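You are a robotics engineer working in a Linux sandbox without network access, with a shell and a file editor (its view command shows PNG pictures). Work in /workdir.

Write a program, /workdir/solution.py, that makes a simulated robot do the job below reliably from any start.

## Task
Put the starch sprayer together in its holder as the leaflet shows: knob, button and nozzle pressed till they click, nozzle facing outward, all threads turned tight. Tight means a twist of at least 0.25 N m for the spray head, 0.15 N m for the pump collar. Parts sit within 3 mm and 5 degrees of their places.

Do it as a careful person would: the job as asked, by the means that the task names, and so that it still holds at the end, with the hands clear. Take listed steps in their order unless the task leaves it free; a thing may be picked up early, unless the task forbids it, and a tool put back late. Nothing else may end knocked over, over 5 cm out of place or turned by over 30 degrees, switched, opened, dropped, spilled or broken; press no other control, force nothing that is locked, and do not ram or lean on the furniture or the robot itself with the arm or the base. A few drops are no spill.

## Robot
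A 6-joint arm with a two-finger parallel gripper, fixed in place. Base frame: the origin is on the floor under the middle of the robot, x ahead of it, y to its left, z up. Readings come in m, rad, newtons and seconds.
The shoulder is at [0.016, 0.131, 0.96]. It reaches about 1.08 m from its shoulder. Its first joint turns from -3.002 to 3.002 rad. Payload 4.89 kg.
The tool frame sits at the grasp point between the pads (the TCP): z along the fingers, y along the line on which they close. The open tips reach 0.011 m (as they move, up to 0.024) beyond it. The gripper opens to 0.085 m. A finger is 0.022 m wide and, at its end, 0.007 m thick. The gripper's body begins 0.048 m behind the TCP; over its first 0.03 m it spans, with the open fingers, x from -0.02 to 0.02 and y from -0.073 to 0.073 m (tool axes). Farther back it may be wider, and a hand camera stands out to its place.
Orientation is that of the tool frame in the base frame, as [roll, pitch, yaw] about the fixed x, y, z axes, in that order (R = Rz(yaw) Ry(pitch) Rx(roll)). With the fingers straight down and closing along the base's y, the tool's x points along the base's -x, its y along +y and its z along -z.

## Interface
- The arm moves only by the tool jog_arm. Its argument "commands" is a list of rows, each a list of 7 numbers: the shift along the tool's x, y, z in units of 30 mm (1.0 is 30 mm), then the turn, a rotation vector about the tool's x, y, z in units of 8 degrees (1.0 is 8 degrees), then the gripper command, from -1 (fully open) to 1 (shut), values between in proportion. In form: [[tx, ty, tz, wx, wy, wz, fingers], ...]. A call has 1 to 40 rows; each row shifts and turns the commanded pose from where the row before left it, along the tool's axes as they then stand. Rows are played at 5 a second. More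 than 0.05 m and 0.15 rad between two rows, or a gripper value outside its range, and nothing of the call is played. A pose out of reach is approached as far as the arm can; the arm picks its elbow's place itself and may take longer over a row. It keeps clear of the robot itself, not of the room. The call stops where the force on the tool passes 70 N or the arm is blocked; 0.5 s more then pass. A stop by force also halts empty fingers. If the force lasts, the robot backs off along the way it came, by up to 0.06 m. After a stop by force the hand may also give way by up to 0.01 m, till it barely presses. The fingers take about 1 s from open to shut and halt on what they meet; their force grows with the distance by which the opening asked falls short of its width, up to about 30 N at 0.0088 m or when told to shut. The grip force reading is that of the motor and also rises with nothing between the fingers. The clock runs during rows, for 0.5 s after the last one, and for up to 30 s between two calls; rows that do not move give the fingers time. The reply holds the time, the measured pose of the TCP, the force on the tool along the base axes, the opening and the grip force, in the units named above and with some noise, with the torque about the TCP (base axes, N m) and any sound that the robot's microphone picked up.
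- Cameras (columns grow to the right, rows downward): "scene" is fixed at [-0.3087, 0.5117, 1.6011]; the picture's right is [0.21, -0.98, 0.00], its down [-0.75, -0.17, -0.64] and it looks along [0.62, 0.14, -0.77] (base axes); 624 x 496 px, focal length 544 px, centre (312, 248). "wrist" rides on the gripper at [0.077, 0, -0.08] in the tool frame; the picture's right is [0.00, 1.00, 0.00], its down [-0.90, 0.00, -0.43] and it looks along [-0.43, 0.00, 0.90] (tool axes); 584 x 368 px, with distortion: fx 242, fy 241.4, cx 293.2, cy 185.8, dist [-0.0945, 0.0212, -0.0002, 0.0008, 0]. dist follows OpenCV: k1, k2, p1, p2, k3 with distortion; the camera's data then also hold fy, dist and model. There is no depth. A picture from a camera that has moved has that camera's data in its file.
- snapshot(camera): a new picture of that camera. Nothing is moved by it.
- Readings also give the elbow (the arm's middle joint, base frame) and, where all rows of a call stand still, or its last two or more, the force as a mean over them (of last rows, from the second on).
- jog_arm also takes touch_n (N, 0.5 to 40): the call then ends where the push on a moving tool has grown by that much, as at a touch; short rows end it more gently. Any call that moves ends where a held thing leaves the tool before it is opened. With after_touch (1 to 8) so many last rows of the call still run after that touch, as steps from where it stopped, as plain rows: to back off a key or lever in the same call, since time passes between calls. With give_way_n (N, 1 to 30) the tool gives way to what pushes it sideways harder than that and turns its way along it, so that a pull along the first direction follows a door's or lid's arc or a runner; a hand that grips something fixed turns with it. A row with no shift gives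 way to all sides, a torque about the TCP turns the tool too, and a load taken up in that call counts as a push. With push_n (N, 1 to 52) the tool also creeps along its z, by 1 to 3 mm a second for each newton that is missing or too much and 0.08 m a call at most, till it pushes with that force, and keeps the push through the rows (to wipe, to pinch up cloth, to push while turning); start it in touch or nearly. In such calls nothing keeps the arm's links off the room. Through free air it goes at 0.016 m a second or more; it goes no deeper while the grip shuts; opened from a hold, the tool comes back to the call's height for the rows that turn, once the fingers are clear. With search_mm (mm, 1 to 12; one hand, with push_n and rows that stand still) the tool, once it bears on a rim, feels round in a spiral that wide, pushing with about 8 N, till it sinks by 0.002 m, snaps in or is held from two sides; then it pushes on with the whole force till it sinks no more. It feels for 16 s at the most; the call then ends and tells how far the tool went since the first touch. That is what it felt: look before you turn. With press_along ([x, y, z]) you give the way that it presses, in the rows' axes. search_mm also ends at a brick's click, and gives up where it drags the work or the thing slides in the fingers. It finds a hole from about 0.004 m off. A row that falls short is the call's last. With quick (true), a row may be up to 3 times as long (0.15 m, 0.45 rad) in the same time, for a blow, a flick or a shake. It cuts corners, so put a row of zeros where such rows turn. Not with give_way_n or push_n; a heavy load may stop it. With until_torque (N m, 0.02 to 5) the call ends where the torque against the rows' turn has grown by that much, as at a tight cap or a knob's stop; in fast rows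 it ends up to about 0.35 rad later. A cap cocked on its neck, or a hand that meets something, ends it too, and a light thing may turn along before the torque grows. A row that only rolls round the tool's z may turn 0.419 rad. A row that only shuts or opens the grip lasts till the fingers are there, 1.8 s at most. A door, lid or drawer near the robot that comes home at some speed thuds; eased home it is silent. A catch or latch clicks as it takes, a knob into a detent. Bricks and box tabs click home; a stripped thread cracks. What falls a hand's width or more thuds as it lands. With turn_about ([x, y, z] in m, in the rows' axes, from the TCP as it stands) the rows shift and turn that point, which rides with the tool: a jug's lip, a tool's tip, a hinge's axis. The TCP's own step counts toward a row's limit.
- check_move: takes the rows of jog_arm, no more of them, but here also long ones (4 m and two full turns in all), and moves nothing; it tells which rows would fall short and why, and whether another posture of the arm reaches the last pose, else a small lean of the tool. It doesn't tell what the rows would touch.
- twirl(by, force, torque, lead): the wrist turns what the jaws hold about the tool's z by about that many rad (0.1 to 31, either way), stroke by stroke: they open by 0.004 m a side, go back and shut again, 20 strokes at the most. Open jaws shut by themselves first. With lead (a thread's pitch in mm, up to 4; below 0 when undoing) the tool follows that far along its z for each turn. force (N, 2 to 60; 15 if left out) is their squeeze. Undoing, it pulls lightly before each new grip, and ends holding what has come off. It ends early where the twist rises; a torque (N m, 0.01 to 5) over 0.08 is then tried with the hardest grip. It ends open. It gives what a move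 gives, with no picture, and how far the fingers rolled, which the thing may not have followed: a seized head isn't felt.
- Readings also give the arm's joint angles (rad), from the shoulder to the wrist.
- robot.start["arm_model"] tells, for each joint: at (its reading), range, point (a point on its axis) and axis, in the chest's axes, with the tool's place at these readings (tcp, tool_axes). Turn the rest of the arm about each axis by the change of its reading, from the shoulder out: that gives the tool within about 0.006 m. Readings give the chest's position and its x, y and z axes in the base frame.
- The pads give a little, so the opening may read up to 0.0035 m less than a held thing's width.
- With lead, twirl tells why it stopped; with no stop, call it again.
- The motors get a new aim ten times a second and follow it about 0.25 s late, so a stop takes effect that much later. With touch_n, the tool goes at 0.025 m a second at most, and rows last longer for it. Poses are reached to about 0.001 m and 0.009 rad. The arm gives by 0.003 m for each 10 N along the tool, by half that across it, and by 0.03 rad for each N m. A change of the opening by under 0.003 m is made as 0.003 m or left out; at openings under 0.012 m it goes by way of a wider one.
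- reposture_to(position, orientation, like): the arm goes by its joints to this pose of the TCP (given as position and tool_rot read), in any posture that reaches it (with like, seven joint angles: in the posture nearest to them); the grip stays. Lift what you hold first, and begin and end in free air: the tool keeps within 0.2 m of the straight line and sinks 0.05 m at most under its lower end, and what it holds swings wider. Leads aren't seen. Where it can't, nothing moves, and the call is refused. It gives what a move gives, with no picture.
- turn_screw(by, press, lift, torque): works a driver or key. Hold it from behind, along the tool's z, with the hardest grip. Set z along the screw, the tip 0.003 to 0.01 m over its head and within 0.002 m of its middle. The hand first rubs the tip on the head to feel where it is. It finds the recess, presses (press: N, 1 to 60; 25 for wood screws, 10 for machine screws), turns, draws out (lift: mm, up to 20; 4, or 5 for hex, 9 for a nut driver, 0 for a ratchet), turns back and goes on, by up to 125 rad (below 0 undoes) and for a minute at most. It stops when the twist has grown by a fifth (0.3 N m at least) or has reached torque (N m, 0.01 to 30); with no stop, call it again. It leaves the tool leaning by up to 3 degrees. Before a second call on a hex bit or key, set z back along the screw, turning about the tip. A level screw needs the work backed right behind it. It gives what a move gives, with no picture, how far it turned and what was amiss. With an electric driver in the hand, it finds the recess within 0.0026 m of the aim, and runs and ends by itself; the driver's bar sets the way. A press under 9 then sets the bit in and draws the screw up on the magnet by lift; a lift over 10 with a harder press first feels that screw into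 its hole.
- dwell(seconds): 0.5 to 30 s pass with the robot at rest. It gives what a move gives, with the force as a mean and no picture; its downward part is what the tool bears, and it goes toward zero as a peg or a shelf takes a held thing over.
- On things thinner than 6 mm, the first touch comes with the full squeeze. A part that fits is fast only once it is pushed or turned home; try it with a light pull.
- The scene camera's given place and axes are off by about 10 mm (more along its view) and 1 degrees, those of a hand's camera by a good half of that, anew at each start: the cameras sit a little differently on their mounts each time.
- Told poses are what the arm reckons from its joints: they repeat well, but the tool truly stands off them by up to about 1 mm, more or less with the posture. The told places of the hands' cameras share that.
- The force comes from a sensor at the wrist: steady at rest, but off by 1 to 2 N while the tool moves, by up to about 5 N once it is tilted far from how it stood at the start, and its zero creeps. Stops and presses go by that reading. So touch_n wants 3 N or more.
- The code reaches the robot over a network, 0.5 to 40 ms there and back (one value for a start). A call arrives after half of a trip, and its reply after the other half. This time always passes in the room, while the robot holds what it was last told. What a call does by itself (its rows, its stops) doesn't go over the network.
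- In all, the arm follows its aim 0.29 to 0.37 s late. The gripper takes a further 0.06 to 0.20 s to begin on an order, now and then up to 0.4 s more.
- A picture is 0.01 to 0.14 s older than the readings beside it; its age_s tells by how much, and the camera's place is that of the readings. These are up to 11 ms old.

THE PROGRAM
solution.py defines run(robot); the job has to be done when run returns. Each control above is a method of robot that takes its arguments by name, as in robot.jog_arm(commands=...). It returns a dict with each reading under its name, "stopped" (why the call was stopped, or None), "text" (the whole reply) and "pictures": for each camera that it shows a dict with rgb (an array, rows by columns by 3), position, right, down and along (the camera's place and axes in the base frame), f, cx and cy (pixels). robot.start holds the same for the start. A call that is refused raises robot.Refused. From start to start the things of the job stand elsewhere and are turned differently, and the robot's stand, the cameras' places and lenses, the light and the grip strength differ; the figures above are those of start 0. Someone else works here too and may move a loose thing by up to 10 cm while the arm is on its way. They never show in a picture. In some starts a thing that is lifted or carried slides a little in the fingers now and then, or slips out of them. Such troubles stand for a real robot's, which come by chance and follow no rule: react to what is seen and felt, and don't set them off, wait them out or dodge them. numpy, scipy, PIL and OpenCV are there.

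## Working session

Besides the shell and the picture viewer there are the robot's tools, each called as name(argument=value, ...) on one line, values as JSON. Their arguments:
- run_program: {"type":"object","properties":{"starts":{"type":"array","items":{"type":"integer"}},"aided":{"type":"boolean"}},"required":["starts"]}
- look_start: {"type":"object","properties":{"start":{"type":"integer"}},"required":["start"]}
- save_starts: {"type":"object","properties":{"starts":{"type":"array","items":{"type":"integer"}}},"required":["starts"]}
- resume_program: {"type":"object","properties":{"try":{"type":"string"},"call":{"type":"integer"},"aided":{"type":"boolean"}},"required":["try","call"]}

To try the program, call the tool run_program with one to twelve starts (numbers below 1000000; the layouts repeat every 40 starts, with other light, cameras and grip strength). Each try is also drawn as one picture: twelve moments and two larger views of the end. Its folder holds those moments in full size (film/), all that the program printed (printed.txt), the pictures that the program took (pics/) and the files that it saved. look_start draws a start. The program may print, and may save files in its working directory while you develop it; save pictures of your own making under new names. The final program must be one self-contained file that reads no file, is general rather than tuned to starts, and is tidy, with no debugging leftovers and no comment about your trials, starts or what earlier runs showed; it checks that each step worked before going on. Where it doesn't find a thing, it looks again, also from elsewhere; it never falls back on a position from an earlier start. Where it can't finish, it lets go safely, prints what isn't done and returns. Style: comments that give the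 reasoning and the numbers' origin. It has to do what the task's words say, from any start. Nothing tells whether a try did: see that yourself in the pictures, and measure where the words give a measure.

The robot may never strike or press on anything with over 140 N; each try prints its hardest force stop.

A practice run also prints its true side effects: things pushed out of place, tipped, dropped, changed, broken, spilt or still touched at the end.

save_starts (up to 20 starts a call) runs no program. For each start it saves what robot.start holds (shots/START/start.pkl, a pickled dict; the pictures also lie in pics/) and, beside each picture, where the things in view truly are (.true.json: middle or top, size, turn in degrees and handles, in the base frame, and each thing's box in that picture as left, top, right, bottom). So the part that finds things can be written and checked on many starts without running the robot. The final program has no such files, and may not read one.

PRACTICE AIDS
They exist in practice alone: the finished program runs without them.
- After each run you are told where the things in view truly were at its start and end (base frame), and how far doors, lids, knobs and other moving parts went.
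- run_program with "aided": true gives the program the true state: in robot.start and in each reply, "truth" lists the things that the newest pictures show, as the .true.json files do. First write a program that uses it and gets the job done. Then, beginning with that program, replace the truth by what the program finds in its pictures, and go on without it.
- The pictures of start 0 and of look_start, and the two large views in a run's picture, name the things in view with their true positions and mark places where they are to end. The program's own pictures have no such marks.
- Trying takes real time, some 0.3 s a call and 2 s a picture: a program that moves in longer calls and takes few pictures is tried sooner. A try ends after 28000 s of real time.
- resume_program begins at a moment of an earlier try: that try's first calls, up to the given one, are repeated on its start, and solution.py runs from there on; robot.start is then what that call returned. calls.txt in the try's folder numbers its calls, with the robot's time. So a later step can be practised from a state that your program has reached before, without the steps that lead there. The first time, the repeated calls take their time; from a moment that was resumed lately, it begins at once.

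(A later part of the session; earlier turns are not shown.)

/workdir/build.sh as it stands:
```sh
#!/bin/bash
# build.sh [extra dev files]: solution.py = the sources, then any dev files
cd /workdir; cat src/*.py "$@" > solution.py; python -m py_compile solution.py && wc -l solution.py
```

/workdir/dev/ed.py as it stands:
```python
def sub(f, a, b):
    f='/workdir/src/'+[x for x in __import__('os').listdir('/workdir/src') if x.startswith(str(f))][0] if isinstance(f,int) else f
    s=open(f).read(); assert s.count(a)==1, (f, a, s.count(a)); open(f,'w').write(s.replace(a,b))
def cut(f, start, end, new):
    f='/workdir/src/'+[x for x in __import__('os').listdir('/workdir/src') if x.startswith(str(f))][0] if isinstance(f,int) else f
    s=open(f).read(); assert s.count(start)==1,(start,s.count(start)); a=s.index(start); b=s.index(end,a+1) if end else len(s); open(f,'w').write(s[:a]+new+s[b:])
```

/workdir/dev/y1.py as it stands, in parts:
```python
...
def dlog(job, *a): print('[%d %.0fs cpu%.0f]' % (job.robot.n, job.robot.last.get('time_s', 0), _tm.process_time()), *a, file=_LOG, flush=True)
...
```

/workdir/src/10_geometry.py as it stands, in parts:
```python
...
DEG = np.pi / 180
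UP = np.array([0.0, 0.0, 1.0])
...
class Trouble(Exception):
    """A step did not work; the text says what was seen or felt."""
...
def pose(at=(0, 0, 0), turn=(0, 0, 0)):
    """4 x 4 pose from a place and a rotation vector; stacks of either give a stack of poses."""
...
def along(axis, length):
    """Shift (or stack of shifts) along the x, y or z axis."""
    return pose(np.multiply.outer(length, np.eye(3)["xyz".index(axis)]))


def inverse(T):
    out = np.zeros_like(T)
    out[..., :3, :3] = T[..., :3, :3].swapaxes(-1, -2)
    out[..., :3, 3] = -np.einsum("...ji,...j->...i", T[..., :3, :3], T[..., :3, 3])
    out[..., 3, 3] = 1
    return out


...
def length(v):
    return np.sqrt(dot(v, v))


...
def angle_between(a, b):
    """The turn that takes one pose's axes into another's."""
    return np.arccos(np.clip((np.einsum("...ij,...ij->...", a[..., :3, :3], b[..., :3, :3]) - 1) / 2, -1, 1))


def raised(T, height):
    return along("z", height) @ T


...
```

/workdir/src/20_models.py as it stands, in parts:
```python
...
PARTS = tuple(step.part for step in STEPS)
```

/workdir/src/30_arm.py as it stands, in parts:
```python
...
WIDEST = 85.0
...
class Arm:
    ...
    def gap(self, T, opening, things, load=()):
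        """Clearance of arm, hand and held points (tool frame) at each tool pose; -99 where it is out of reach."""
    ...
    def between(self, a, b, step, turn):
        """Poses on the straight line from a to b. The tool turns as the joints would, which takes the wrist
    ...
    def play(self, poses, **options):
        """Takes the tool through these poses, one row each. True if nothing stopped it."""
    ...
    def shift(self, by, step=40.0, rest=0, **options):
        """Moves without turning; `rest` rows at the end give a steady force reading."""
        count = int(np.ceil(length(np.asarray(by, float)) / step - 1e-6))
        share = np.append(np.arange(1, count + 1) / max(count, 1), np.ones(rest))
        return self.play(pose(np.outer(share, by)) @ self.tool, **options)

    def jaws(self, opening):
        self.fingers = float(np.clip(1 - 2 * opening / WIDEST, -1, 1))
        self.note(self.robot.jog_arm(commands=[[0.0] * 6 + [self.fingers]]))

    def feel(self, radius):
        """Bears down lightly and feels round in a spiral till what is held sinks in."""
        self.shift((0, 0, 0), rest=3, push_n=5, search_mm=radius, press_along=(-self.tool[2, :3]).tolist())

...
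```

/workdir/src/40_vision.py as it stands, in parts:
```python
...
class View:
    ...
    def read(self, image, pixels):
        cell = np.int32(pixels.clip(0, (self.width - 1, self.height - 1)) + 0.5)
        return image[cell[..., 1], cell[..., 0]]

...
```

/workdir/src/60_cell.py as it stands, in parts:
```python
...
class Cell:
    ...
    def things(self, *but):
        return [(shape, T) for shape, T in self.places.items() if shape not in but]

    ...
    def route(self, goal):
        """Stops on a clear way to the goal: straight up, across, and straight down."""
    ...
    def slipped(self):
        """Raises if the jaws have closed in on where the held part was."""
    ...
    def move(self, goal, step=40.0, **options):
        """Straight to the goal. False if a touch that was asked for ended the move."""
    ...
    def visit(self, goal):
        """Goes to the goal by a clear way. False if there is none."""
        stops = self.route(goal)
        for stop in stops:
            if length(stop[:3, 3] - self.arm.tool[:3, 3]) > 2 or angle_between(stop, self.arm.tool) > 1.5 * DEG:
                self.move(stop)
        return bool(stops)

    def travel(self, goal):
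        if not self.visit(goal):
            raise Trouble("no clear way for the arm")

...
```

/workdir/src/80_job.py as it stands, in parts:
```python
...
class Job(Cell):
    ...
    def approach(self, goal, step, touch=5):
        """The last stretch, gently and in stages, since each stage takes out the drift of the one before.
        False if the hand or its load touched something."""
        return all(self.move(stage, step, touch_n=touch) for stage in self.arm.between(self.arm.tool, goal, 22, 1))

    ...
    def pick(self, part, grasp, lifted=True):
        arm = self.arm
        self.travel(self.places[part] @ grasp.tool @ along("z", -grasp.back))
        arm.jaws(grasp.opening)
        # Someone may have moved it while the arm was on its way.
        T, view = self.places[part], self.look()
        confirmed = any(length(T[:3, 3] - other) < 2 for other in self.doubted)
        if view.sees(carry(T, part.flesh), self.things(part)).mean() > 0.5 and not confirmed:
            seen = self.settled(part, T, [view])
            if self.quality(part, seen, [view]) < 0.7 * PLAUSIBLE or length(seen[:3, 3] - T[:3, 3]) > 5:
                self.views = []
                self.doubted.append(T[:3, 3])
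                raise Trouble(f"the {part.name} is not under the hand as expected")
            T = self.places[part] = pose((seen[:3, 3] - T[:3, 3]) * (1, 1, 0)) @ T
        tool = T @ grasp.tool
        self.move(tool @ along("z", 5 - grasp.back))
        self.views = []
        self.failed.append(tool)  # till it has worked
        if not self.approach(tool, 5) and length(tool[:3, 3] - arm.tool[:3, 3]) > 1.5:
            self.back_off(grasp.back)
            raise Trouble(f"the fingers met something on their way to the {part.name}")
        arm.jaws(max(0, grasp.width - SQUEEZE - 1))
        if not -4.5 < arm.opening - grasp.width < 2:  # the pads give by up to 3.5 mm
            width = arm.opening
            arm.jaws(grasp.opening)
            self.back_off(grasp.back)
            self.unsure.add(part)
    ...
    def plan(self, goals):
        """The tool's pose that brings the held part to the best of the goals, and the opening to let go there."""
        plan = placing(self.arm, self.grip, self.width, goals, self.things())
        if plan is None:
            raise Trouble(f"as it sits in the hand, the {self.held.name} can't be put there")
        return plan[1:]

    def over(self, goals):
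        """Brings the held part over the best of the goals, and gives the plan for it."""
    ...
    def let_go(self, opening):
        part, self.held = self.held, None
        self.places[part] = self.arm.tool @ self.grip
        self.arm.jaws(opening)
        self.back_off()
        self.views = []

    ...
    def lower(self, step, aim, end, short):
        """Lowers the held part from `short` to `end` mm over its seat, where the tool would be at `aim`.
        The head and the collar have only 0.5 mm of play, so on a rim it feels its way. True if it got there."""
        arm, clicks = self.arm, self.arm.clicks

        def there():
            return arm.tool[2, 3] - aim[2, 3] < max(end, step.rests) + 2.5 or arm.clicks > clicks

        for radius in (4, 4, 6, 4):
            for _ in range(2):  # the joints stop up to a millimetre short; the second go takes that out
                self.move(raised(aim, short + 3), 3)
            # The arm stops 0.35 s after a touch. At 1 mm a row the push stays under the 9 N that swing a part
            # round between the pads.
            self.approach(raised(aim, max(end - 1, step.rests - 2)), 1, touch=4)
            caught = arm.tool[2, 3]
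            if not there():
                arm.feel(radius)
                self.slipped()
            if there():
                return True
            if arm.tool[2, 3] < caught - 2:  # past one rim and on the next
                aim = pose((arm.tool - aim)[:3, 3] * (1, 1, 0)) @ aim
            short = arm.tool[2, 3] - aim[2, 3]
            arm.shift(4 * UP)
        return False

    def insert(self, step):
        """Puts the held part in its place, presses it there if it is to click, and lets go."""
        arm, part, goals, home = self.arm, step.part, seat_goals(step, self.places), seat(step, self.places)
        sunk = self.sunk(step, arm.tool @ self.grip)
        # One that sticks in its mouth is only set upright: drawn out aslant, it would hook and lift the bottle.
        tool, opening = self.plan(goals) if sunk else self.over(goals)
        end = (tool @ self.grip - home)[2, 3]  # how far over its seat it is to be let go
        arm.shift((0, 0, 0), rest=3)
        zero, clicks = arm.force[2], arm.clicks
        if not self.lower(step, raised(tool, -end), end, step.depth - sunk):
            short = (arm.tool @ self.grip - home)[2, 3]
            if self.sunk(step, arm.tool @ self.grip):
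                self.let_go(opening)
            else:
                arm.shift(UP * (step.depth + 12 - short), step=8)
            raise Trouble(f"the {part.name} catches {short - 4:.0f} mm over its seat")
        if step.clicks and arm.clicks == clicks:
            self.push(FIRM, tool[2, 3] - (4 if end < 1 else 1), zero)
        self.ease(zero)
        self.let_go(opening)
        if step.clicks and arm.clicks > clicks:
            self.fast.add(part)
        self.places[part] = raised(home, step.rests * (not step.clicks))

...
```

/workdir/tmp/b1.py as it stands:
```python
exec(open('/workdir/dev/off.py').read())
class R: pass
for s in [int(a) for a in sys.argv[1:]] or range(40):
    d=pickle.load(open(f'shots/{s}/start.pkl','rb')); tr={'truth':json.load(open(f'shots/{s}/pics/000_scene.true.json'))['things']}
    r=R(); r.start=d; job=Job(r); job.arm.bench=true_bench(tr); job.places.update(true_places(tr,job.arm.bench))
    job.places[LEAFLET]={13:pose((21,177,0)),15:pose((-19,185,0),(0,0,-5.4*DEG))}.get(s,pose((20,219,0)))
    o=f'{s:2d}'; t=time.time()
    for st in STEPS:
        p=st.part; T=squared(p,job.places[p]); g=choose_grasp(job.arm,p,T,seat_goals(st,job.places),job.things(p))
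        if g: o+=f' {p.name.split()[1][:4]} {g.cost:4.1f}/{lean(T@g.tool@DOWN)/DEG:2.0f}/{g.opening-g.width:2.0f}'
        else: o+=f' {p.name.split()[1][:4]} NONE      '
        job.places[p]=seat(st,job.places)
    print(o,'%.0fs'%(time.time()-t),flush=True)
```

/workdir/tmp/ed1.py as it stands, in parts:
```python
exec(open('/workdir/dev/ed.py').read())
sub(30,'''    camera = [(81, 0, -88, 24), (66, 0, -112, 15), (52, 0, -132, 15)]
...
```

```bash
cd /workdir; cat > tmp/ed2.py <<'EOF'
exec(open('/workdir/dev/ed.py').read())
sub(80,"for radius in (4, 4, 6, 4):","for radius in (4, 6, 4, 4):")
cut(80,'''        sunk = self.sunk(step, arm.tool @ self.grip)
        # One that sticks''','''        if step.clicks and arm.clicks == clicks:''','''        for _ in range(2):
            sunk = self.sunk(step, arm.tool @ self.grip)
            # One that sticks in its mouth is only set upright: drawn out aslant, it would hook and lift the bottle.
            tool, opening = self.plan(goals) if sunk else self.over(goals)
            end = (tool @ self.grip - home)[2, 3]  # how far over its seat it is to be let go
            arm.shift((0, 0, 0), rest=3)
            zero, clicks = arm.force[2], arm.clicks
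            if self.lower(step, raised(tool, -end), end, step.depth - sunk):
                break
            short = (arm.tool @ self.grip - home)[2, 3]
            if self.sunk(step, arm.tool @ self.grip):
                self.let_go(opening)
                raise Trouble(f"the {part.name} sticks {short:.0f} mm over its seat")
            # If it met the rim early, it has slid down in the fingers by that much, which one picture hardly shows.
            self.grip = inverse(arm.tool) @ raised(arm.tool @ self.grip, min(0, step.depth - short))
            arm.shift(UP * max(12, step.depth + 15 - short), step=8)
        else:
            raise Trouble(f"the {part.name} catches {short:.0f} mm over its seat")
''')
cut(80,'''        for radius in (4, 6, 4, 4):''','''    def insert(self, step):''','''        for radius in (4, 6, 4, 4):
            arm.shift(UP * max(0, short + 3 - (arm.tool - aim)[2, 3]))
            for _ in range(2):  # the joints stop up to a millimetre short; the second go takes that out
                self.move(raised(aim, short + 3), 3)
            # The arm stops 0.35 s after a touch. At 1 mm a row the push stays under the 9 N that swing a part
            # round between the pads.
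            self.approach(raised(aim, max(end - 1, step.rests - 2)), 1, touch=4)
            caught = arm.tool[2, 3]
            if not there():
                arm.feel(radius)
                self.slipped()
            if there():
                return True
            short = (arm.tool - aim)[2, 3]
            if arm.tool[2, 3] < caught - 2:  # past one rim and on the next
                aim = pose((arm.tool - aim)[:3, 3] * (1, 1, 0)) @ aim
            elif radius == 6 and short > step.depth - 2:  # nowhere near the mouth
                break
        return False

''')
sub(80,'''        self.travel(self.places[part] @ grasp.tool @ along("z", -grasp.back))
''','''        self.failed.append(self.places[part] @ grasp.tool)  # till it has worked
        self.travel(self.failed[-1] @ along("z", -grasp.back))
''')
sub(80,'''        self.failed.append(tool)  # till it has worked
''','')
cut(60,'''        stops = self.route(goal)
        for stop in stops:''','''    def travel(self''','''        arm, stops = self.arm, self.route(goal)
        for stop in stops[:-1]:
            if length(stop[:3, 3] - arm.tool[:3, 3]) > 2 or angle_between(stop, arm.tool) > 1.5 * DEG:
                self.move(stop)
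        if stops:
            self.descend(goal)
        return bool(stops)

    def descend(self, goal):
        """Straight to the goal; from where the hand passes near something, slowly and ready to stop at a touch."""
        start = self.arm.tool
        poses = self.arm.between(start, goal, 5, 0.08)
        roomy = np.cumprod(self.arm.gap(poses, self.arm.opening, self.things()) > 12).sum()
        if roomy:
            self.move(poses[roomy - 1])
        if roomy < len(poses) and not self.move(goal, 5, touch_n=10):
            self.move(start, 10)
            raise Trouble("the hand touched something on its way down")

''')
EOF
python3 tmp/ed2.py; sed -n '/def lower/,/def from_above/p' src/80*
```

```text
    def lower(self, step, aim, end, short):
        """Lowers the held part from `short` to `end` mm over its seat, where the tool would be at `aim`.
        The head and the collar have only 0.5 mm of play, so on a rim it feels its way. True if it got there."""
        arm, clicks = self.arm, self.arm.clicks

        def there():
            return arm.tool[2, 3] - aim[2, 3] < max(end, step.rests) + 2.5 or arm.clicks > clicks

        for radius in (4, 6, 4, 4):
            arm.shift(UP * max(0, short + 3 - (arm.tool - aim)[2, 3]))
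            for _ in range(2):  # the joints stop up to a millimetre short; the second go takes that out
                self.move(raised(aim, short + 3), 3)
            # The arm stops 0.35 s after a touch. At 1 mm a row the push stays under the 9 N that swing a part
            # round between the pads.
            self.approach(raised(aim, max(end - 1, step.rests - 2)), 1, touch=4)
            caught = arm.tool[2, 3]
            if not there():
                arm.feel(radius)
                self.slipped()
            if there():
                return True
            short = (arm.tool - aim)[2, 3]
            if arm.tool[2, 3] < caught - 2:  # past one rim and on the next
                aim = pose((arm.tool - aim)[:3, 3] * (1, 1, 0)) @ aim
            elif radius == 6 and short > step.depth - 2:  # nowhere near the mouth
                break
        return False

    def insert(self, step):
        """Puts the held part in its place, presses it there if it is to click, and lets go."""
        arm, part, goals, home = self.arm, step.part, seat_goals(step, self.places), seat(step, self.places)
        for _ in range(2):
            sunk = self.sunk(step, arm.tool @ self.grip)
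            # One that sticks in its mouth is only set upright: drawn out aslant, it would hook and lift the bottle.
            tool, opening = self.plan(goals) if sunk else self.over(goals)
            end = (tool @ self.grip - home)[2, 3]  # how far over its seat it is to be let go
            arm.shift((0, 0, 0), rest=3)
            zero, clicks = arm.force[2], arm.clicks
            if self.lower(step, raised(tool, -end), end, step.depth - sunk):
                break
            short = (arm.tool @ self.grip - home)[2, 3]
            if self.sunk(step, arm.tool @ self.grip):
                self.let_go(opening)
                raise Trouble(f"the {part.name} sticks {short:.0f} mm over its seat")
            # If it met the rim early, it has slid down in the fingers by that much, which one picture hardly shows.
            self.grip = inverse(arm.tool) @ raised(arm.tool @ self.grip, min(0, step.depth - short))
            arm.shift(UP * max(12, step.depth + 15 - short), step=8)
        else:
            raise Trouble(f"the {part.name} catches {short:.0f} mm over its seat")
        if step.clicks and arm.clicks == clicks:
            self.push(FIRM, tool[2, 3] - (4 if end < 1 else 1), zero)
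        self.ease(zero)
        self.let_go(opening)
        if step.clicks and arm.clicks > clicks:
            self.fast.add(part)
        self.places[part] = raised(home, step.rests * (not step.clicks))

    def from_above(self, point, opening, width, turns=np.arange(0, 360, 10) * DEG):
```

```bash
cd /workdir; cat > tmp/ed2.py <<'EOF'
exec(open('/workdir/dev/ed.py').read())
sub(80,'''            arm.shift(UP * max(0, short + 3 - (arm.tool - aim)[2, 3]))
''','')
sub(80,'''            elif radius == 6 and short > step.depth - 2:  # nowhere near the mouth
                break
        return False
''','''            elif radius == 6 and short > step.depth - 2:  # still outside: the aim is farther off than a spiral reaches
                break
            arm.shift(4 * UP)
        return False
''')
sub(80,'''            if self.sunk(step, arm.tool @ self.grip):
                self.let_go(opening)
''','''            if self.sunk(step, arm.tool @ self.grip):
                self.let_go(opening)
''')
sub(60,'''        arm, stops = self.arm, self.route(goal)
        for stop in stops[:-1]:
            if length(stop[:3, 3] - arm.tool[:3, 3]) > 2 or angle_between(stop, arm.tool) > 1.5 * DEG:
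                self.move(stop)
        if stops:
            self.descend(goal)
        return bool(stops)
''','''        stops = self.route(goal)
        for stop in stops:
            if length(stop[:3, 3] - self.arm.tool[:3, 3]) > 2 or angle_between(stop, self.arm.tool) > 1.5 * DEG:
                self.descend(stop) if stop is goal else self.move(stop)
        return bool(stops)
''')
EOF
python3 tmp/ed2.py; (OMP_NUM_THREADS=1 timeout 550 python3 tmp/b1.py $(seq 0 2 39) > tmp/b1a.txt 2>&1 &  OMP_NUM_THREADS=1 timeout 550 python3 tmp/b1.py $(seq 1 2 39) > tmp/b1b.txt 2>&1; wait); sort -n tmp/b1a.txt tmp/b1b.txt
```

```text
 0 tube  4.5/ 0/18 ring  5.9/ 0/11 head  4.3/10/18 barr  3.7/10/18 plun  1.3/ 0/18 coll  4.1/10/18 knob  2.8/10/18 butt  1.8/ 0/18 nozz  1.8/ 0/18 7s
 1 tube  4.4/ 0/18 ring  5.7/ 0/11 head  4.1/10/18 barr  2.2/ 0/18 plun  1.1/ 0/18 coll  2.5/ 0/18 knob  1.1/ 0/18 butt  1.6/ 0/18 nozz  1.6/ 0/18 5s
 2 tube  4.5/ 0/18 ring  5.8/ 0/11 head  2.9/ 0/18 barr  2.3/ 0/18 plun  1.2/ 0/18 coll  4.1/10/18 knob  1.2/ 0/18 butt  4.7/10/18 nozz  6.8/10/18 9s
 3 tube  4.3/ 0/18 ring  5.7/ 0/11 head  2.8/ 0/18 barr  2.2/ 0/18 plun  1.1/ 0/18 coll  2.4/ 0/18 knob  1.1/ 0/18 butt  4.8/20/18 nozz NONE       17s
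 4 tube  4.4/ 0/18 ring  5.8/ 0/11 head  2.8/ 0/18 barr  2.2/ 0/18 plun  1.1/ 0/18 coll  2.5/ 0/18 knob  2.7/10/18 butt 13.2/60/ 6 nozz  1.7/ 0/18 12s
 5 tube  4.3/ 0/18 ring  5.7/ 0/11 head  2.7/ 0/18 barr  2.1/ 0/18 plun  1.1/ 0/18 coll  6.3/30/18 knob  1.1/ 0/18 butt  1.5/ 0/18 nozz  1.9/ 0/18 6s
 6 tube  4.3/ 0/18 ring  5.7/ 0/11 head  2.8/ 0/18 barr  2.2/ 0/18 plun  1.1/ 0/18 coll  2.4/ 0/18 knob  1.1/ 0/18 butt  1.7/ 0/18 nozz  2.7/ 0/18 4s
 7 tube  4.4/ 0/18 ring  5.8/ 0/11 head  2.8/ 0/18 barr  2.2/ 0/18 plun  1.1/ 0/18 coll  2.5/ 0/18 knob  3.7/20/18 butt  1.6/ 0/18 nozz  1.6/ 0/18 4s
 8 tube  6.5/10/18 ring  5.7/ 0/11 head  3.0/ 0/18 barr  2.2/ 0/18 plun  1.1/ 0/18 coll  2.5/ 0/18 knob  1.1/ 0/18 butt NONE       nozz  1.6/ 0/18 20s
 9 tube  4.3/ 0/18 ring  5.7/ 0/11 head  2.8/ 0/18 barr  2.2/ 0/18 plun  1.1/ 0/18 coll  2.5/ 0/18 knob  1.1/ 0/18 butt  1.7/ 0/18 nozz  3.6/ 0/ 6 4s
10 tube  4.4/ 0/18 ring  5.8/ 0/11 head  4.4/10/18 barr  2.2/ 0/18 plun  1.1/ 0/18 coll  3.5/ 0/18 knob  1.2/ 0/18 butt  1.7/ 0/18 nozz  4.7/20/18 5s
11 tube  4.4/ 0/18 ring  5.8/ 0/11 head  4.2/10/18 barr  3.6/10/18 plun  1.1/ 0/18 coll  2.5/ 0/18 knob  1.2/ 0/18 butt  1.6/ 0/18 nozz  1.6/ 0/18 5s
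12 tube  4.4/ 0/18 ring  5.8/ 0/11 head  2.8/ 0/18 barr  3.6/10/18 plun  1.1/ 0/18 coll  6.4/30/18 knob  1.2/ 0/18 butt  4.7/20/18 nozz  3.4/10/18 8s
13 tube  4.3/ 0/18 ring  5.7/ 0/11 head  2.9/ 0/18 barr  2.2/ 0/18 plun  1.1/ 0/18 coll  2.4/ 0/18 knob  1.1/ 0/18 butt  1.7/ 0/18 nozz  1.7/ 0/18 4s
14 tube  4.4/ 0/18 ring  5.8/ 0/11 head  2.9/ 0/18 barr  2.3/ 0/18 plun  1.2/ 0/18 coll NONE       knob  3.3/10/18 butt  1.6/ 0/18 nozz  1.7/ 0/18 21s
15 tube  4.4/ 0/18 ring  5.8/ 0/11 head  2.8/ 0/18 barr  2.2/ 0/18 plun  1.1/ 0/18 coll  2.5/ 0/18 knob  2.7/10/18 butt  5.1/10/18 nozz  1.6/ 0/18 8s
16 tube  4.4/ 0/18 ring  5.8/ 0/11 head  2.9/ 0/18 barr  2.3/ 0/18 plun  1.2/ 0/18 coll  8.8/30/ 6 knob  1.2/ 0/18 butt  1.8/ 0/18 nozz NONE       21s
17 tube  4.4/ 0/18 ring  5.8/ 0/11 head  2.8/ 0/18 barr  2.2/ 0/18 plun  1.1/ 0/18 coll  4.1/10/18 knob  1.2/ 0/18 butt  1.7/ 0/18 nozz  1.6/ 0/18 4s
18 tube  4.4/ 0/18 ring  5.7/ 0/11 head  2.8/ 0/18 barr  2.2/ 0/18 plun  1.1/ 0/18 coll  4.0/10/18 knob  1.1/ 0/18 butt  1.7/ 0/18 nozz  3.8/ 0/ 6 5s
19 tube  4.4/ 0/18 ring  5.8/ 0/11 head  2.8/ 0/18 barr  2.2/ 0/18 plun  1.1/ 0/18 coll  2.5/ 0/18 knob  1.2/ 0/18 butt  3.5/10/18 nozz  6.9/20/18 9s
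20 tube  4.3/ 0/18 ring  5.7/ 0/11 head  2.8/ 0/18 barr  2.2/ 0/18 plun  1.1/ 0/18 coll  3.3/ 0/18 knob  1.1/ 0/18 butt  3.5/10/18 nozz  1.7/ 0/18 6s
21 tube  6.0/10/18 ring  5.7/ 0/11 head  4.9/20/18 barr  2.2/ 0/18 plun  2.3/ 0/18 coll  2.5/ 0/18 knob  1.1/ 0/18 butt  3.4/10/18 nozz  4.6/20/18 9s
22 tube  4.5/ 0/18 ring  5.9/ 0/11 head  4.3/10/18 barr  2.3/ 0/18 plun  1.2/ 0/18 coll  2.6/ 0/18 knob  1.3/ 0/18 butt  3.9/10/18 nozz  3.6/10/11 7s
23 tube  4.5/ 0/18 ring  5.9/ 0/11 head  2.9/ 0/18 barr  2.3/ 0/18 plun  1.2/ 0/18 coll  2.6/ 0/18 knob  1.3/ 0/18 butt  1.9/ 0/18 nozz  4.0/10/18 5s
24 tube  4.4/ 0/18 ring  5.8/ 0/11 head  4.5/10/18 barr  3.6/10/18 plun  1.2/ 0/18 coll  2.5/ 0/18 knob  1.2/ 0/18 butt  1.7/ 0/18 nozz  1.7/ 0/18 5s
25 tube  4.3/ 0/18 ring  5.7/ 0/11 head  2.8/ 0/18 barr  2.2/ 0/18 plun  1.1/ 0/18 coll  4.9/20/18 knob  1.1/ 0/18 butt  2.2/ 0/18 nozz  1.6/ 0/18 6s
26 tube  4.5/ 0/18 ring  5.9/ 0/11 head  4.4/10/18 barr  2.4/ 0/18 plun  1.3/ 0/18 coll  2.7/ 0/18 knob  1.3/ 0/18 butt  1.8/ 0/18 nozz 12.2/30/18 10s
27 tube  7.1/20/18 ring  5.8/ 0/11 head  2.9/ 0/18 barr  2.3/ 0/18 plun  1.2/ 0/18 coll  2.6/ 0/18 knob  1.2/ 0/18 butt  1.7/ 0/18 nozz  1.7/ 0/18 7s
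28 tube  4.4/ 0/18 ring  5.7/ 0/11 head  2.8/ 0/18 barr  2.2/ 0/18 plun  1.1/ 0/18 coll  4.9/20/18 knob  1.1/ 0/18 butt  1.6/ 0/18 nozz  1.6/ 0/18 5s
29 tube  4.3/ 0/18 ring  5.7/ 0/11 head  2.7/ 0/18 barr  2.1/ 0/18 plun  1.0/ 0/18 coll  4.0/10/18 knob  1.1/ 0/18 butt  1.5/ 0/18 nozz  1.9/ 0/11 5s
30 tube  4.3/ 0/18 ring  5.7/ 0/11 head  2.9/ 0/18 barr  2.2/ 0/18 plun  1.1/ 0/18 coll  2.4/ 0/18 knob  3.6/20/18 butt  1.6/ 0/18 nozz  1.8/ 0/18 4s
31 tube  4.4/ 0/18 ring  5.8/ 0/11 head  4.6/10/18 barr  2.2/ 0/18 plun  1.1/ 0/18 coll  2.5/ 0/18 knob  1.2/ 0/18 butt  1.7/ 0/18 nozz  4.8/20/18 6s
32 tube  4.4/ 0/18 ring  5.8/ 0/11 head  2.8/ 0/18 barr  2.2/ 0/18 plun  1.1/ 0/18 coll  2.5/ 0/18 knob  2.7/10/18 butt  3.5/10/18 nozz  3.6/10/18 5s
33 tube  6.0/10/18 ring  5.8/ 0/11 head  4.2/10/18 barr  2.3/ 0/18 plun  1.2/ 0/18 coll  4.9/20/18 knob  1.2/ 0/18 butt  1.7/ 0/18 nozz  3.4/10/18 9s
34 tube  4.4/ 0/18 ring  5.8/ 0/11 head  2.8/ 0/18 barr  2.2/ 0/18 plun  1.1/ 0/18 coll  2.5/ 0/18 knob  3.7/10/18 butt  1.7/ 0/18 nozz 11.9/20/18 9s
35 tube  4.3/ 0/18 ring  5.7/ 0/11 head  2.7/ 0/18 barr  2.1/ 0/18 plun  1.0/ 0/18 coll  4.8/20/18 knob  1.1/ 0/18 butt  3.1/ 0/18 nozz  4.9/ 0/11 5s
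36 tube  4.5/ 0/18 ring  5.8/ 0/11 head  3.1/ 0/18 barr  2.3/ 0/18 plun  1.2/ 0/18 coll  2.6/ 0/18 knob  2.8/10/18 butt  1.8/ 0/18 nozz  1.7/ 0/18 5s
37 tube  4.3/ 0/18 ring  5.6/ 0/11 head  4.2/10/18 barr  2.1/ 0/18 plun  1.0/ 0/18 coll  2.4/ 0/18 knob  1.0/ 0/18 butt  1.5/ 0/18 nozz  1.5/ 0/18 4s
38 tube  4.3/ 0/18 ring  5.7/ 0/11 head  4.2/10/18 barr  2.1/ 0/18 plun  1.1/ 0/18 coll  2.4/ 0/18 knob  3.6/20/18 butt  3.9/10/18 nozz  2.1/ 0/18 5s
39 tube  4.3/ 0/18 ring  5.7/ 0/11 head  4.1/10/18 barr  2.1/ 0/18 plun  1.0/ 0/18 coll  2.4/ 0/18 knob  1.1/ 0/18 butt  1.5/ 0/18 nozz  6.6/20/18 5s
```

```bash
cd /workdir; cat > dev/y2.py <<'EOF'
# ---- own fault injection for testing the recovery: the jaws open in transit
_over = Job.over
def _over2(job, goals):
    if not hasattr(job, '_rng'):
        job._rng = np.random.default_rng(int(1e4 * abs(sum(job.robot.start['position']))) + int(job.robot.start['pictures']['scene']['rgb'].sum()) % 1000)
        job._todo = [PARTS[k] for k in job._rng.choice(9, 4, replace=False)]
    part = job.held
    if part in job._todo:
        job._todo.remove(part)
        tool, _ = job.plan(goals); a = job.arm.tool
        above = raised(tool, goals.lowered - max(0, (tool @ job.grip)[2, 3] - goals.poses[:, 2, 3].min()))
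        stops = job.route(above); poses = np.concatenate([job.arm.between(p, q, 30, 0.12) for p, q in zip([a] + stops, stops)])
        k = job._rng.integers(1, len(poses) + 1); job.arm.play(poses[:k])
        f = job.arm.fingers; w = job.arm.opening
        dlog(job, 'INJECT drop', part.name, (job.arm.tool @ job.grip)[:3, 3].round())
        job.arm.jaws(w + 8); job.arm.shift((0, 0, 0), rest=2); job.arm.jaws((1 - f) * WIDEST / 2); job.slipped()
    return _over(job, goals)
Job.over = _over2
EOF
./build.sh dev/spy.py dev/y1.py
```

```text
1860 solution.py
```

run_program(starts=[238,243,244,248,254,256,266,274], aided=true)

```text
start 238: the program ran to its end; ended at 1272 s after 450 calls; force stops 0; side effects: none; picture: runs/027_start238/film.png
truly, at the start (base frame, m): dip tube middle [0.108, 0.66, 0.791], turned -111.0 degrees; sealing ring middle [0.457, 0.621, 0.756], turned -1.0 degrees; pump barrel middle [0.268, 0.665, 0.785], turned 120.0 degrees; pump plunger middle [0.195, 0.83, 0.8], turned 0.0 degrees; spray head middle [0.455, 0.841, 0.765], turned 17.0 degrees; pump collar middle [0.337, 0.567, 0.749], turned -16.0 degrees; pump knob middle [0.583, 0.757, 0.75], turned 31.0 degrees; thumb button middle [0.336, 0.778, 0.749], turned -6.0 degrees; spray nozzle middle [0.539, 0.473, 0.75], turned 162.0 degrees; yellow lead middle [-0.155, 0.704, 0.743]; brown lead middle [-0.03, 0.703, 0.743]; yellow plug middle [-0.121, 0.776, 0.746], turned 0.0 degrees; brown plug middle [-0.064, 0.776, 0.746], turned 0.0 degrees; yellow plug middle [-0.189, 0.776, 0.746], turned 0.0 degrees; brown plug middle [0.004, 0.776, 0.746], turned 0.0 degrees; blue plug middle [0.07, 0.776, 0.746], turned 0.0 degrees
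truly, at the end (base frame, m): pump barrel middle [0.346, 0.709, 0.85], turned 131.0 degrees; pump plunger middle [0.291, 0.753, 0.775], turned -26.0 degrees; spray head middle [0.34, 0.709, 0.867], turned 1.0 degrees; pump collar middle [0.337, 0.567, 0.749], turned -16.0 degrees; pump knob middle [0.583, 0.757, 0.75], turned 31.0 degrees; spray nozzle middle [0.539, 0.473, 0.75], turned 162.0 degrees; starch bottle middle [0.346, 0.709, 0.803], turned 0.0 degrees; blue plug middle [0.07, 0.776, 0.746], turned 0.0 degrees; leaflet middle [0.365, 1.029, 0.873], turned 0.0 degrees; brown plug middle [0.004, 0.776, 0.746], turned 0.0 degrees; brown lead middle [-0.03, 0.703, 0.743]
the dip tube is fitted
the sealing ring is fitted
the spray head is fitted
the pump barrel is fitted
the pump plunger left the fingers
the hand can't get at the pump plunger
the hand can't get at the pump plunger
the hand can't get at the pump plunger
the hand can't get at the pump plunger
the hand can't get at the pump plunger
the hand can't get at the pump plunger
the hand can't get at the pump plunger
the hand can't get at the pump plunger
the hand can't get at the pump plunger
the hand can't get at the pump plunger
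the hand can't get at the pump plunger
the hand can't get at the pump plunger
the hand can't get at the pump plunger
the hand can't get at the pump plunger
the hand can't get at the pump plunger
the pump plunger would not go home
not done: pump plunger, pump collar, pump knob, thumb button, spray nozzle
cpu 513 s, 450 calls, 81 pictures

start 243: the program ran to its end; ended at 925 s after 525 calls; force stops 0; side effects: none; picture: runs/027_start243/film.png
truly, at the start (base frame, m): dip tube middle [0.378, 0.427, 0.791], turned -111.0 degrees; sealing ring middle [0.587, 0.227, 0.756], turned -45.0 degrees; pump barrel middle [0.648, 0.282, 0.785], turned 56.0 degrees; pump plunger middle [0.548, 0.555, 0.8], turned -45.0 degrees; spray head middle [0.667, 0.452, 0.765], turned -150.0 degrees; pump collar middle [0.464, 0.151, 0.749], turned -66.0 degrees; pump knob middle [0.719, 0.294, 0.75], turned -162.0 degrees; thumb button middle [0.697, 0.127, 0.749], turned 96.0 degrees; spray nozzle middle [0.837, 0.294, 0.75], turned 40.0 degrees; brown lead middle [0.299, 0.625, 0.743]; yellow lead middle [0.211, 0.713, 0.743]; brown plug middle [0.326, 0.7, 0.746], turned -45.0 degrees; yellow plug middle [0.286, 0.74, 0.746], turned -45.0 degrees; brown plug middle [0.374, 0.652, 0.746], turned -45.0 degrees; yellow plug middle [0.238, 0.788, 0.746], turned -45.0 degrees; blue plug middle [0.421, 0.605, 0.746], turned -45.0 degrees
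truly, at the end (base frame, m): spray head middle [0.565, 0.368, 0.867], turned -48.0 degrees; pump collar middle [0.569, 0.364, 0.889], turned -73.0 degrees; pump knob middle [0.569, 0.364, 0.919], turned -149.0 degrees; thumb button middle [0.535, 0.401, 0.87], turned 109.0 degrees; spray nozzle middle [0.609, 0.32, 0.883], turned -47.0 degrees; starch bottle middle [0.569, 0.364, 0.803], turned -46.0 degrees; blue plug middle [0.421, 0.605, 0.746], turned -45.0 degrees; leaflet middle [0.808, 0.576, 0.873], turned -45.0 degrees; brown plug middle [0.374, 0.652, 0.746], turned -45.0 degrees; brown lead middle [0.299, 0.625, 0.743]
the dip tube is fitted
the sealing ring is fitted
the spray head is fitted
the pump barrel is fitted
the pump plunger is fitted
the pump collar is fitted
the pump knob is fitted
the thumb button is fitted
moving the spray nozzle to a free spot
the spray nozzle is fitted
the sprayer is put together
cpu 70 s, 525 calls, 77 pictures

start 244: the program ran to its end; ended at 970 s after 510 calls; force stops 0; side effects: none; picture: runs/027_start244/film.png
truly, at the start (base frame, m): dip tube middle [0.406, 0.432, 0.791], turned -123.0 degrees; sealing ring middle [0.505, 0.575, 0.756], turned 0.0 degrees; pump barrel middle [0.198, 0.677, 0.785], turned -145.0 degrees; pump plunger middle [0.245, 0.78, 0.8], turned 0.0 degrees; spray head middle [0.513, 0.693, 0.765], turned 85.0 degrees; pump collar middle [0.333, 0.777, 0.749], turned 100.0 degrees; pump knob middle [0.626, 0.619, 0.75], turned -131.0 degrees; thumb button middle [0.308, 0.629, 0.749], turned -55.0 degrees; spray nozzle middle [0.435, 0.548, 0.75], turned -179.0 degrees
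truly, at the end (base frame, m): spray head middle [0.389, 0.661, 0.867], turned 0.0 degrees; pump collar middle [0.394, 0.661, 0.889], turned 88.0 degrees; pump knob middle [0.394, 0.661, 0.919], turned -117.0 degrees; thumb button middle [0.344, 0.661, 0.87], turned 31.0 degrees; spray nozzle middle [0.454, 0.66, 0.883], turned -1.0 degrees; starch bottle middle [0.394, 0.661, 0.803], turned 0.0 degrees; blue plug middle [0.12, 0.726, 0.746], turned 0.0 degrees; leaflet middle [0.403, 0.968, 0.873], turned -3.0 degrees; brown plug middle [0.054, 0.726, 0.746], turned 0.0 degrees; brown lead middle [0.02, 0.653, 0.743]
the dip tube is fitted
the sealing ring is fitted
moving the thumb button to a free spot
the spray head is fitted
the pump barrel is fitted
the pump plunger is fitted
the pump collar is fitted
the pump knob is fitted
the thumb button is fitted
the spray nozzle is fitted
the sprayer is put together
cpu 59 s, 510 calls, 77 pictures

start 248: the program ran to its end; ended at 917 s after 504 calls; force stops 0; side effects: none; picture: runs/027_start248/film.png
truly, at the start (base frame, m): dip tube middle [0.392, 0.801, 0.791], turned 129.0 degrees; sealing ring middle [0.305, 0.625, 0.756], turned 0.0 degrees; pump barrel middle [-0.003, 0.786, 0.785], turned 82.0 degrees; pump plunger middle [0.045, 0.83, 0.8], turned 0.0 degrees; spray head middle [0.165, 0.844, 0.765], turned -161.0 degrees; pump collar middle [0.317, 0.821, 0.749], turned 90.0 degrees; pump knob middle [0.139, 0.49, 0.75], turned -106.0 degrees; spray nozzle middle [0.223, 0.602, 0.75], turned 13.0 degrees
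truly, at the end (base frame, m): spray head middle [0.189, 0.71, 0.867], turned 1.0 degrees; pump collar middle [0.195, 0.71, 0.889], turned 77.0 degrees; pump knob middle [0.194, 0.71, 0.919], turned -105.0 degrees; thumb button middle [0.145, 0.709, 0.87], turned 35.0 degrees; spray nozzle middle [0.254, 0.712, 0.883], turned 2.0 degrees; starch bottle middle [0.195, 0.71, 0.803], turned 1.0 degrees; blue plug middle [-0.08, 0.776, 0.746], turned 0.0 degrees; leaflet middle [0.215, 1.029, 0.873], turned 0.0 degrees; brown plug middle [-0.146, 0.776, 0.746], turned 0.0 degrees; brown lead middle [-0.18, 0.703, 0.743]
the dip tube is fitted
the sealing ring is fitted
moving the thumb button to a free spot
the spray head is fitted
the pump barrel is fitted
the pump plunger is fitted
the pump collar is fitted
the pump knob is fitted
the thumb button is fitted
the spray nozzle is fitted
the sprayer is put together
cpu 70 s, 504 calls, 77 pictures

start 254: the program did not end by itself; ended at 41 s after 32 calls; force stops 0; side effects: none; picture: runs/027_start254/film.png
truly, at the start (base frame, m): dip tube middle [0.437, 0.326, 0.791], turned -138.0 degrees; sealing ring middle [0.622, 0.262, 0.756], turned -45.0 degrees; pump barrel middle [0.529, 0.291, 0.785], turned 36.0 degrees; pump plunger middle [0.583, 0.59, 0.8], turned -45.0 degrees; spray head middle [0.697, 0.492, 0.765], turned 78.0 degrees; pump collar middle [0.525, 0.438, 0.749], turned 129.0 degrees; pump knob middle [0.779, 0.288, 0.75], turned 34.0 degrees; thumb button middle [0.398, 0.538, 0.749], turned 139.0 degrees; spray nozzle middle [0.391, 0.455, 0.75], turned 161.0 degrees; starch bottle middle [0.605, 0.4, 0.803], turned -45.0 degrees
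truly, at the end (base frame, m): dip tube middle [0.437, 0.326, 0.791], turned -138.0 degrees; sealing ring middle [0.622, 0.262, 0.756], turned -45.0 degrees; pump barrel middle [0.529, 0.291, 0.785], turned 36.0 degrees; pump plunger middle [0.583, 0.59, 0.8], turned -45.0 degrees; spray head middle [0.697, 0.492, 0.765], turned 78.0 degrees; pump collar middle [0.525, 0.438, 0.749], turned 129.0 degrees; pump knob middle [0.779, 0.288, 0.75], turned 34.0 degrees; thumb button middle [0.398, 0.538, 0.749], turned 139.0 degrees; spray nozzle middle [0.391, 0.455, 0.75], turned 161.0 degrees; starch bottle middle [0.605, 0.4, 0.803], turned -45.0 degrees; blue plug middle [0.457, 0.64, 0.746], turned -45.0 degrees; leaflet middle [0.844, 0.611, 0.873], turned -45.0 degrees; brown plug middle [0.41, 0.687, 0.746], turned -45.0 degrees; brown lead middle [0.335, 0.66, 0.743]

start 256: the program ran to its end; ended at 978 s after 513 calls; force stops 0; side effects: none; picture: runs/027_start256/film.png
truly, at the start (base frame, m): dip tube middle [0.631, 0.25, 0.791], turned -87.0 degrees; sealing ring middle [0.728, 0.226, 0.756], turned -45.0 degrees; pump barrel middle [0.65, 0.614, 0.785], turned 45.0 degrees; pump plunger middle [0.689, 0.555, 0.8], turned -45.0 degrees; spray head middle [0.827, 0.307, 0.765], turned -125.0 degrees; pump collar middle [1.023, 0.293, 0.749], turned -110.0 degrees; pump knob middle [0.794, 0.479, 0.75], turned -6.0 degrees; thumb button middle [0.751, 0.123, 0.749], turned -44.0 degrees; spray nozzle middle [0.601, 0.398, 0.75], turned 39.0 degrees; starch bottle middle [0.711, 0.364, 0.803], turned -45.0 degrees
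truly, at the end (base frame, m): spray head middle [0.707, 0.368, 0.867], turned -43.0 degrees; pump collar middle [0.711, 0.364, 0.889], turned -107.0 degrees; pump knob middle [0.711, 0.364, 0.919], turned -7.0 degrees; thumb button middle [0.675, 0.399, 0.87], turned -73.0 degrees; spray nozzle middle [0.754, 0.323, 0.883], turned -44.0 degrees; starch bottle middle [0.711, 0.364, 0.803], turned -44.0 degrees; blue plug middle [0.563, 0.605, 0.746], turned -45.0 degrees; leaflet middle [0.93, 0.578, 0.873], turned -46.0 degrees; brown plug middle [0.516, 0.652, 0.746], turned -45.0 degrees; brown lead middle [0.441, 0.625, 0.743]
the dip tube is fitted
the sealing ring is fitted
moving the spray nozzle to a free spot
the spray head is fitted
the pump barrel is fitted
the pump plunger is fitted
the pump collar is fitted
the pump knob is fitted
the thumb button is fitted
the spray nozzle is fitted
the sprayer is put together
cpu 72 s, 513 calls, 77 pictures

start 266: the program ran to its end; ended at 1007 s after 511 calls; force stops 0; side effects: none; picture: runs/027_start266/film.png
truly, at the start (base frame, m): dip tube middle [0.278, 0.605, 0.791], turned -46.0 degrees; sealing ring middle [0.355, 0.675, 0.756], turned 0.0 degrees; pump barrel middle [0.07, 0.621, 0.785], turned -178.0 degrees; pump plunger middle [0.095, 0.88, 0.8], turned 0.0 degrees; spray head middle [0.353, 0.886, 0.765], turned -20.0 degrees; pump collar middle [0.398, 0.768, 0.749], turned -125.0 degrees; pump knob middle [0.344, 0.554, 0.75], turned -84.0 degrees; thumb button middle [0.215, 0.85, 0.749], turned -148.0 degrees; spray nozzle middle [0.476, 0.808, 0.75], turned 73.0 degrees; starch bottle middle [0.245, 0.76, 0.803], turned 0.0 degrees
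truly, at the end (base frame, m): spray head middle [0.239, 0.76, 0.867], turned 2.0 degrees; pump collar middle [0.245, 0.76, 0.889], turned -123.0 degrees; pump knob middle [0.245, 0.76, 0.919], turned -68.0 degrees; thumb button middle [0.195, 0.758, 0.87], turned -88.0 degrees; spray nozzle middle [0.304, 0.763, 0.883], turned 3.0 degrees; starch bottle middle [0.245, 0.76, 0.803], turned 1.0 degrees; blue plug middle [-0.03, 0.826, 0.746], turned 0.0 degrees; leaflet middle [0.265, 1.079, 0.873], turned 0.0 degrees; brown plug middle [-0.096, 0.826, 0.746], turned 0.0 degrees; brown lead middle [-0.13, 0.753, 0.743]
the dip tube is fitted
the sealing ring is fitted
the spray head is fitted
the pump barrel is fitted
the pump plunger is fitted
the pump collar is fitted
the pump knob is fitted
the thumb button is fitted
moving the spray nozzle to a free spot
the spray nozzle is fitted
the sprayer is put together
cpu 74 s, 511 calls, 76 pictures

start 274: the program ran to its end; ended at 1155 s after 582 calls; force stops 0; side effects: none; picture: runs/027_start274/film.png
truly, at the start (base frame, m): dip tube middle [0.223, 0.506, 0.791], turned -137.0 degrees; sealing ring middle [0.355, 0.625, 0.756], turned 0.0 degrees; pump barrel middle [0.269, 0.613, 0.785], turned -78.0 degrees; pump plunger middle [0.095, 0.83, 0.8], turned 0.0 degrees; spray head middle [0.221, 0.848, 0.765], turned -3.0 degrees; pump collar middle [0.34, 0.779, 0.749], turned 51.0 degrees; pump knob middle [0.454, 0.8, 0.75], turned -165.0 degrees; thumb button middle [0.167, 0.548, 0.749], turned -86.0 degrees; spray nozzle middle [0.493, 0.594, 0.75], turned 98.0 degrees; starch bottle middle [0.245, 0.71, 0.803], turned 0.0 degrees
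truly, at the end (base frame, m): spray head middle [0.24, 0.711, 0.867], turned -1.0 degrees; pump collar middle [0.245, 0.711, 0.889], turned 34.0 degrees; pump knob middle [0.245, 0.711, 0.919], turned -176.0 degrees; thumb button middle [0.195, 0.712, 0.87], turned -161.0 degrees; spray nozzle middle [0.305, 0.71, 0.883], turned -1.0 degrees; starch bottle middle [0.245, 0.711, 0.803], turned 0.0 degrees; blue plug middle [-0.03, 0.776, 0.746], turned 0.0 degrees; leaflet middle [0.254, 1.021, 0.873], turned 1.0 degrees; brown plug middle [-0.096, 0.776, 0.746], turned 0.0 degrees; brown lead middle [-0.13, 0.703, 0.743]
the dip tube is fitted
the sealing ring is fitted
the spray head is fitted
the pump barrel is fitted
the pump plunger is fitted
the pump collar is fitted
the pump knob catches 5 mm over its seat
the pump knob is fitted
the thumb button is fitted
the spray nozzle is fitted
the sprayer is put together
cpu 65 s, 582 calls, 85 pictures
```

```bash
cd /workdir; ls runs/027_start254; cat runs/027_start254/printed.txt runs/027_start254/dev.txt; tail -5 runs/027_start254/calls.txt | cut -c1-200; grep -n plunger runs/027_start238/dev.txt | head -12 | cut -c1-170; ls runs/027_start238/pics | tail -8
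```

```text
calls.txt
dev.txt
film
film.png
pics
printed.txt
solution.py
[5 8s cpu4] bench 601.7 403.8 740.0 0.0 0.0 -45.2
28 37.3 s jog_arm
29 37.3 s snapshot
30 39.8 s jog_arm
31 40.6 s jog_arm
32 40.6 s snapshot
3:[32 45s cpu35] stock 9 tube:-237,-51,-0/0 ring:112,-89,13/0 head:115,132,-0/0 barrel:-77,-45,0/0 plunger:-150,120,6/0 collar:-8,-142,-0/0 knob:239,48,0/0 button:-9,67,0
63:[259 543s cpu48] inspect pump plunger -151.1 121.1 6.0 0.0 0.0 0.0 q 0.27 | minus truth [ 0.2  1.  -0.6] tilt 0/0 yaw 0/-0
64:[259 543s cpu49] pick pump plunger tilt 0 cost 1.0 open 27 w 9
68:[273 574s cpu49] insert TROUBLE the pump plunger left the fingers
70:[292 605s cpu56] stock 6 plunger:-99,42,6/56
71:[307 634s cpu57] inspect pump plunger -98.7 42.4 6.8 -20.6 53.2 -36.7 q 0.24 | minus truth [1.4 0.2 1.4] tilt 56/57 yaw -56/-26
73:[307 634s cpu86] restage TROUBLE the hand can't get at the pump plunger
76:[318 680s cpu88] inspect pump plunger -97.9 42.4 5.8 -83.1 -0.7 -158.6 q 0.28 | minus truth [1.8 0.1 1. ] tilt 55/57 yaw -179/-26
78:[318 680s cpu120] restage TROUBLE the hand can't get at the pump plunger
81:[328 723s cpu122] inspect pump plunger -98.0 42.2 5.8 -83.2 -0.9 -158.5 q 0.28 | minus truth [1.8 0.  0.9] tilt 55/57 yaw -179/-26
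83:[328 723s cpu153] restage TROUBLE the hand can't get at the pump plunger
86:[338 766s cpu155] inspect pump plunger -98.1 42.3 5.5 -83.2 -0.7 -158.5 q 0.28 | minus truth [ 1.7 -0.   0.5] tilt 55/57 yaw -179/-26
488_wrist.json
488_wrist.png
493_wrist.json
493_wrist.png
499_wrist.json
499_wrist.png
504_wrist.json
504_wrist.png
```

```bash
cd /workdir; free -m; cat /sys/fs/cgroup/memory.max /sys/fs/cgroup/memory.peak /sys/fs/cgroup/memory.events 2>/dev/null; ulimit -a | head -20; ls runs/027_start254/pics; cat runs/027_start254/pics/*32*wrist.json 2>/dev/null | head -50; dmesg 2>/dev/null | tail -5
```

```text
               total        used        free      shared  buff/cache   available
Mem:            3984         321        3610          13         276        3663
Swap:              0           0           0
real-time non-blocking time  (microseconds, -R) unlimited
core file size              (blocks, -c) 0
data seg size               (kbytes, -d) unlimited
scheduling priority                 (-e) 0
file size                   (blocks, -f) unlimited
pending signals                     (-i) 15873
max locked memory           (kbytes, -l) 8192
max memory size             (kbytes, -m) unlimited
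open files                          (-n) 20000
pipe size                (512 bytes, -p) 8
POSIX message queues         (bytes, -q) 819200
real-time priority                  (-r) 0
stack size                  (kbytes, -s) 8192
cpu time                   (seconds, -t) unlimited
max user processes                  (-u) 15873
virtual memory              (kbytes, -v) unlimited
file locks                          (-x) unlimited
000_scene.json
000_scene.png
000_wrist.json
000_wrist.png
006_wrist.json
006_wrist.png
010_wrist.json
010_wrist.png
013_wrist.json
013_wrist.png
017_wrist.json
017_wrist.png
020_wrist.json
020_wrist.png
024_wrist.json
024_wrist.png
027_wrist.json
027_wrist.png
031_wrist.json
031_wrist.png
034_wrist.json
034_wrist.png
038_wrist.json
038_wrist.png
```

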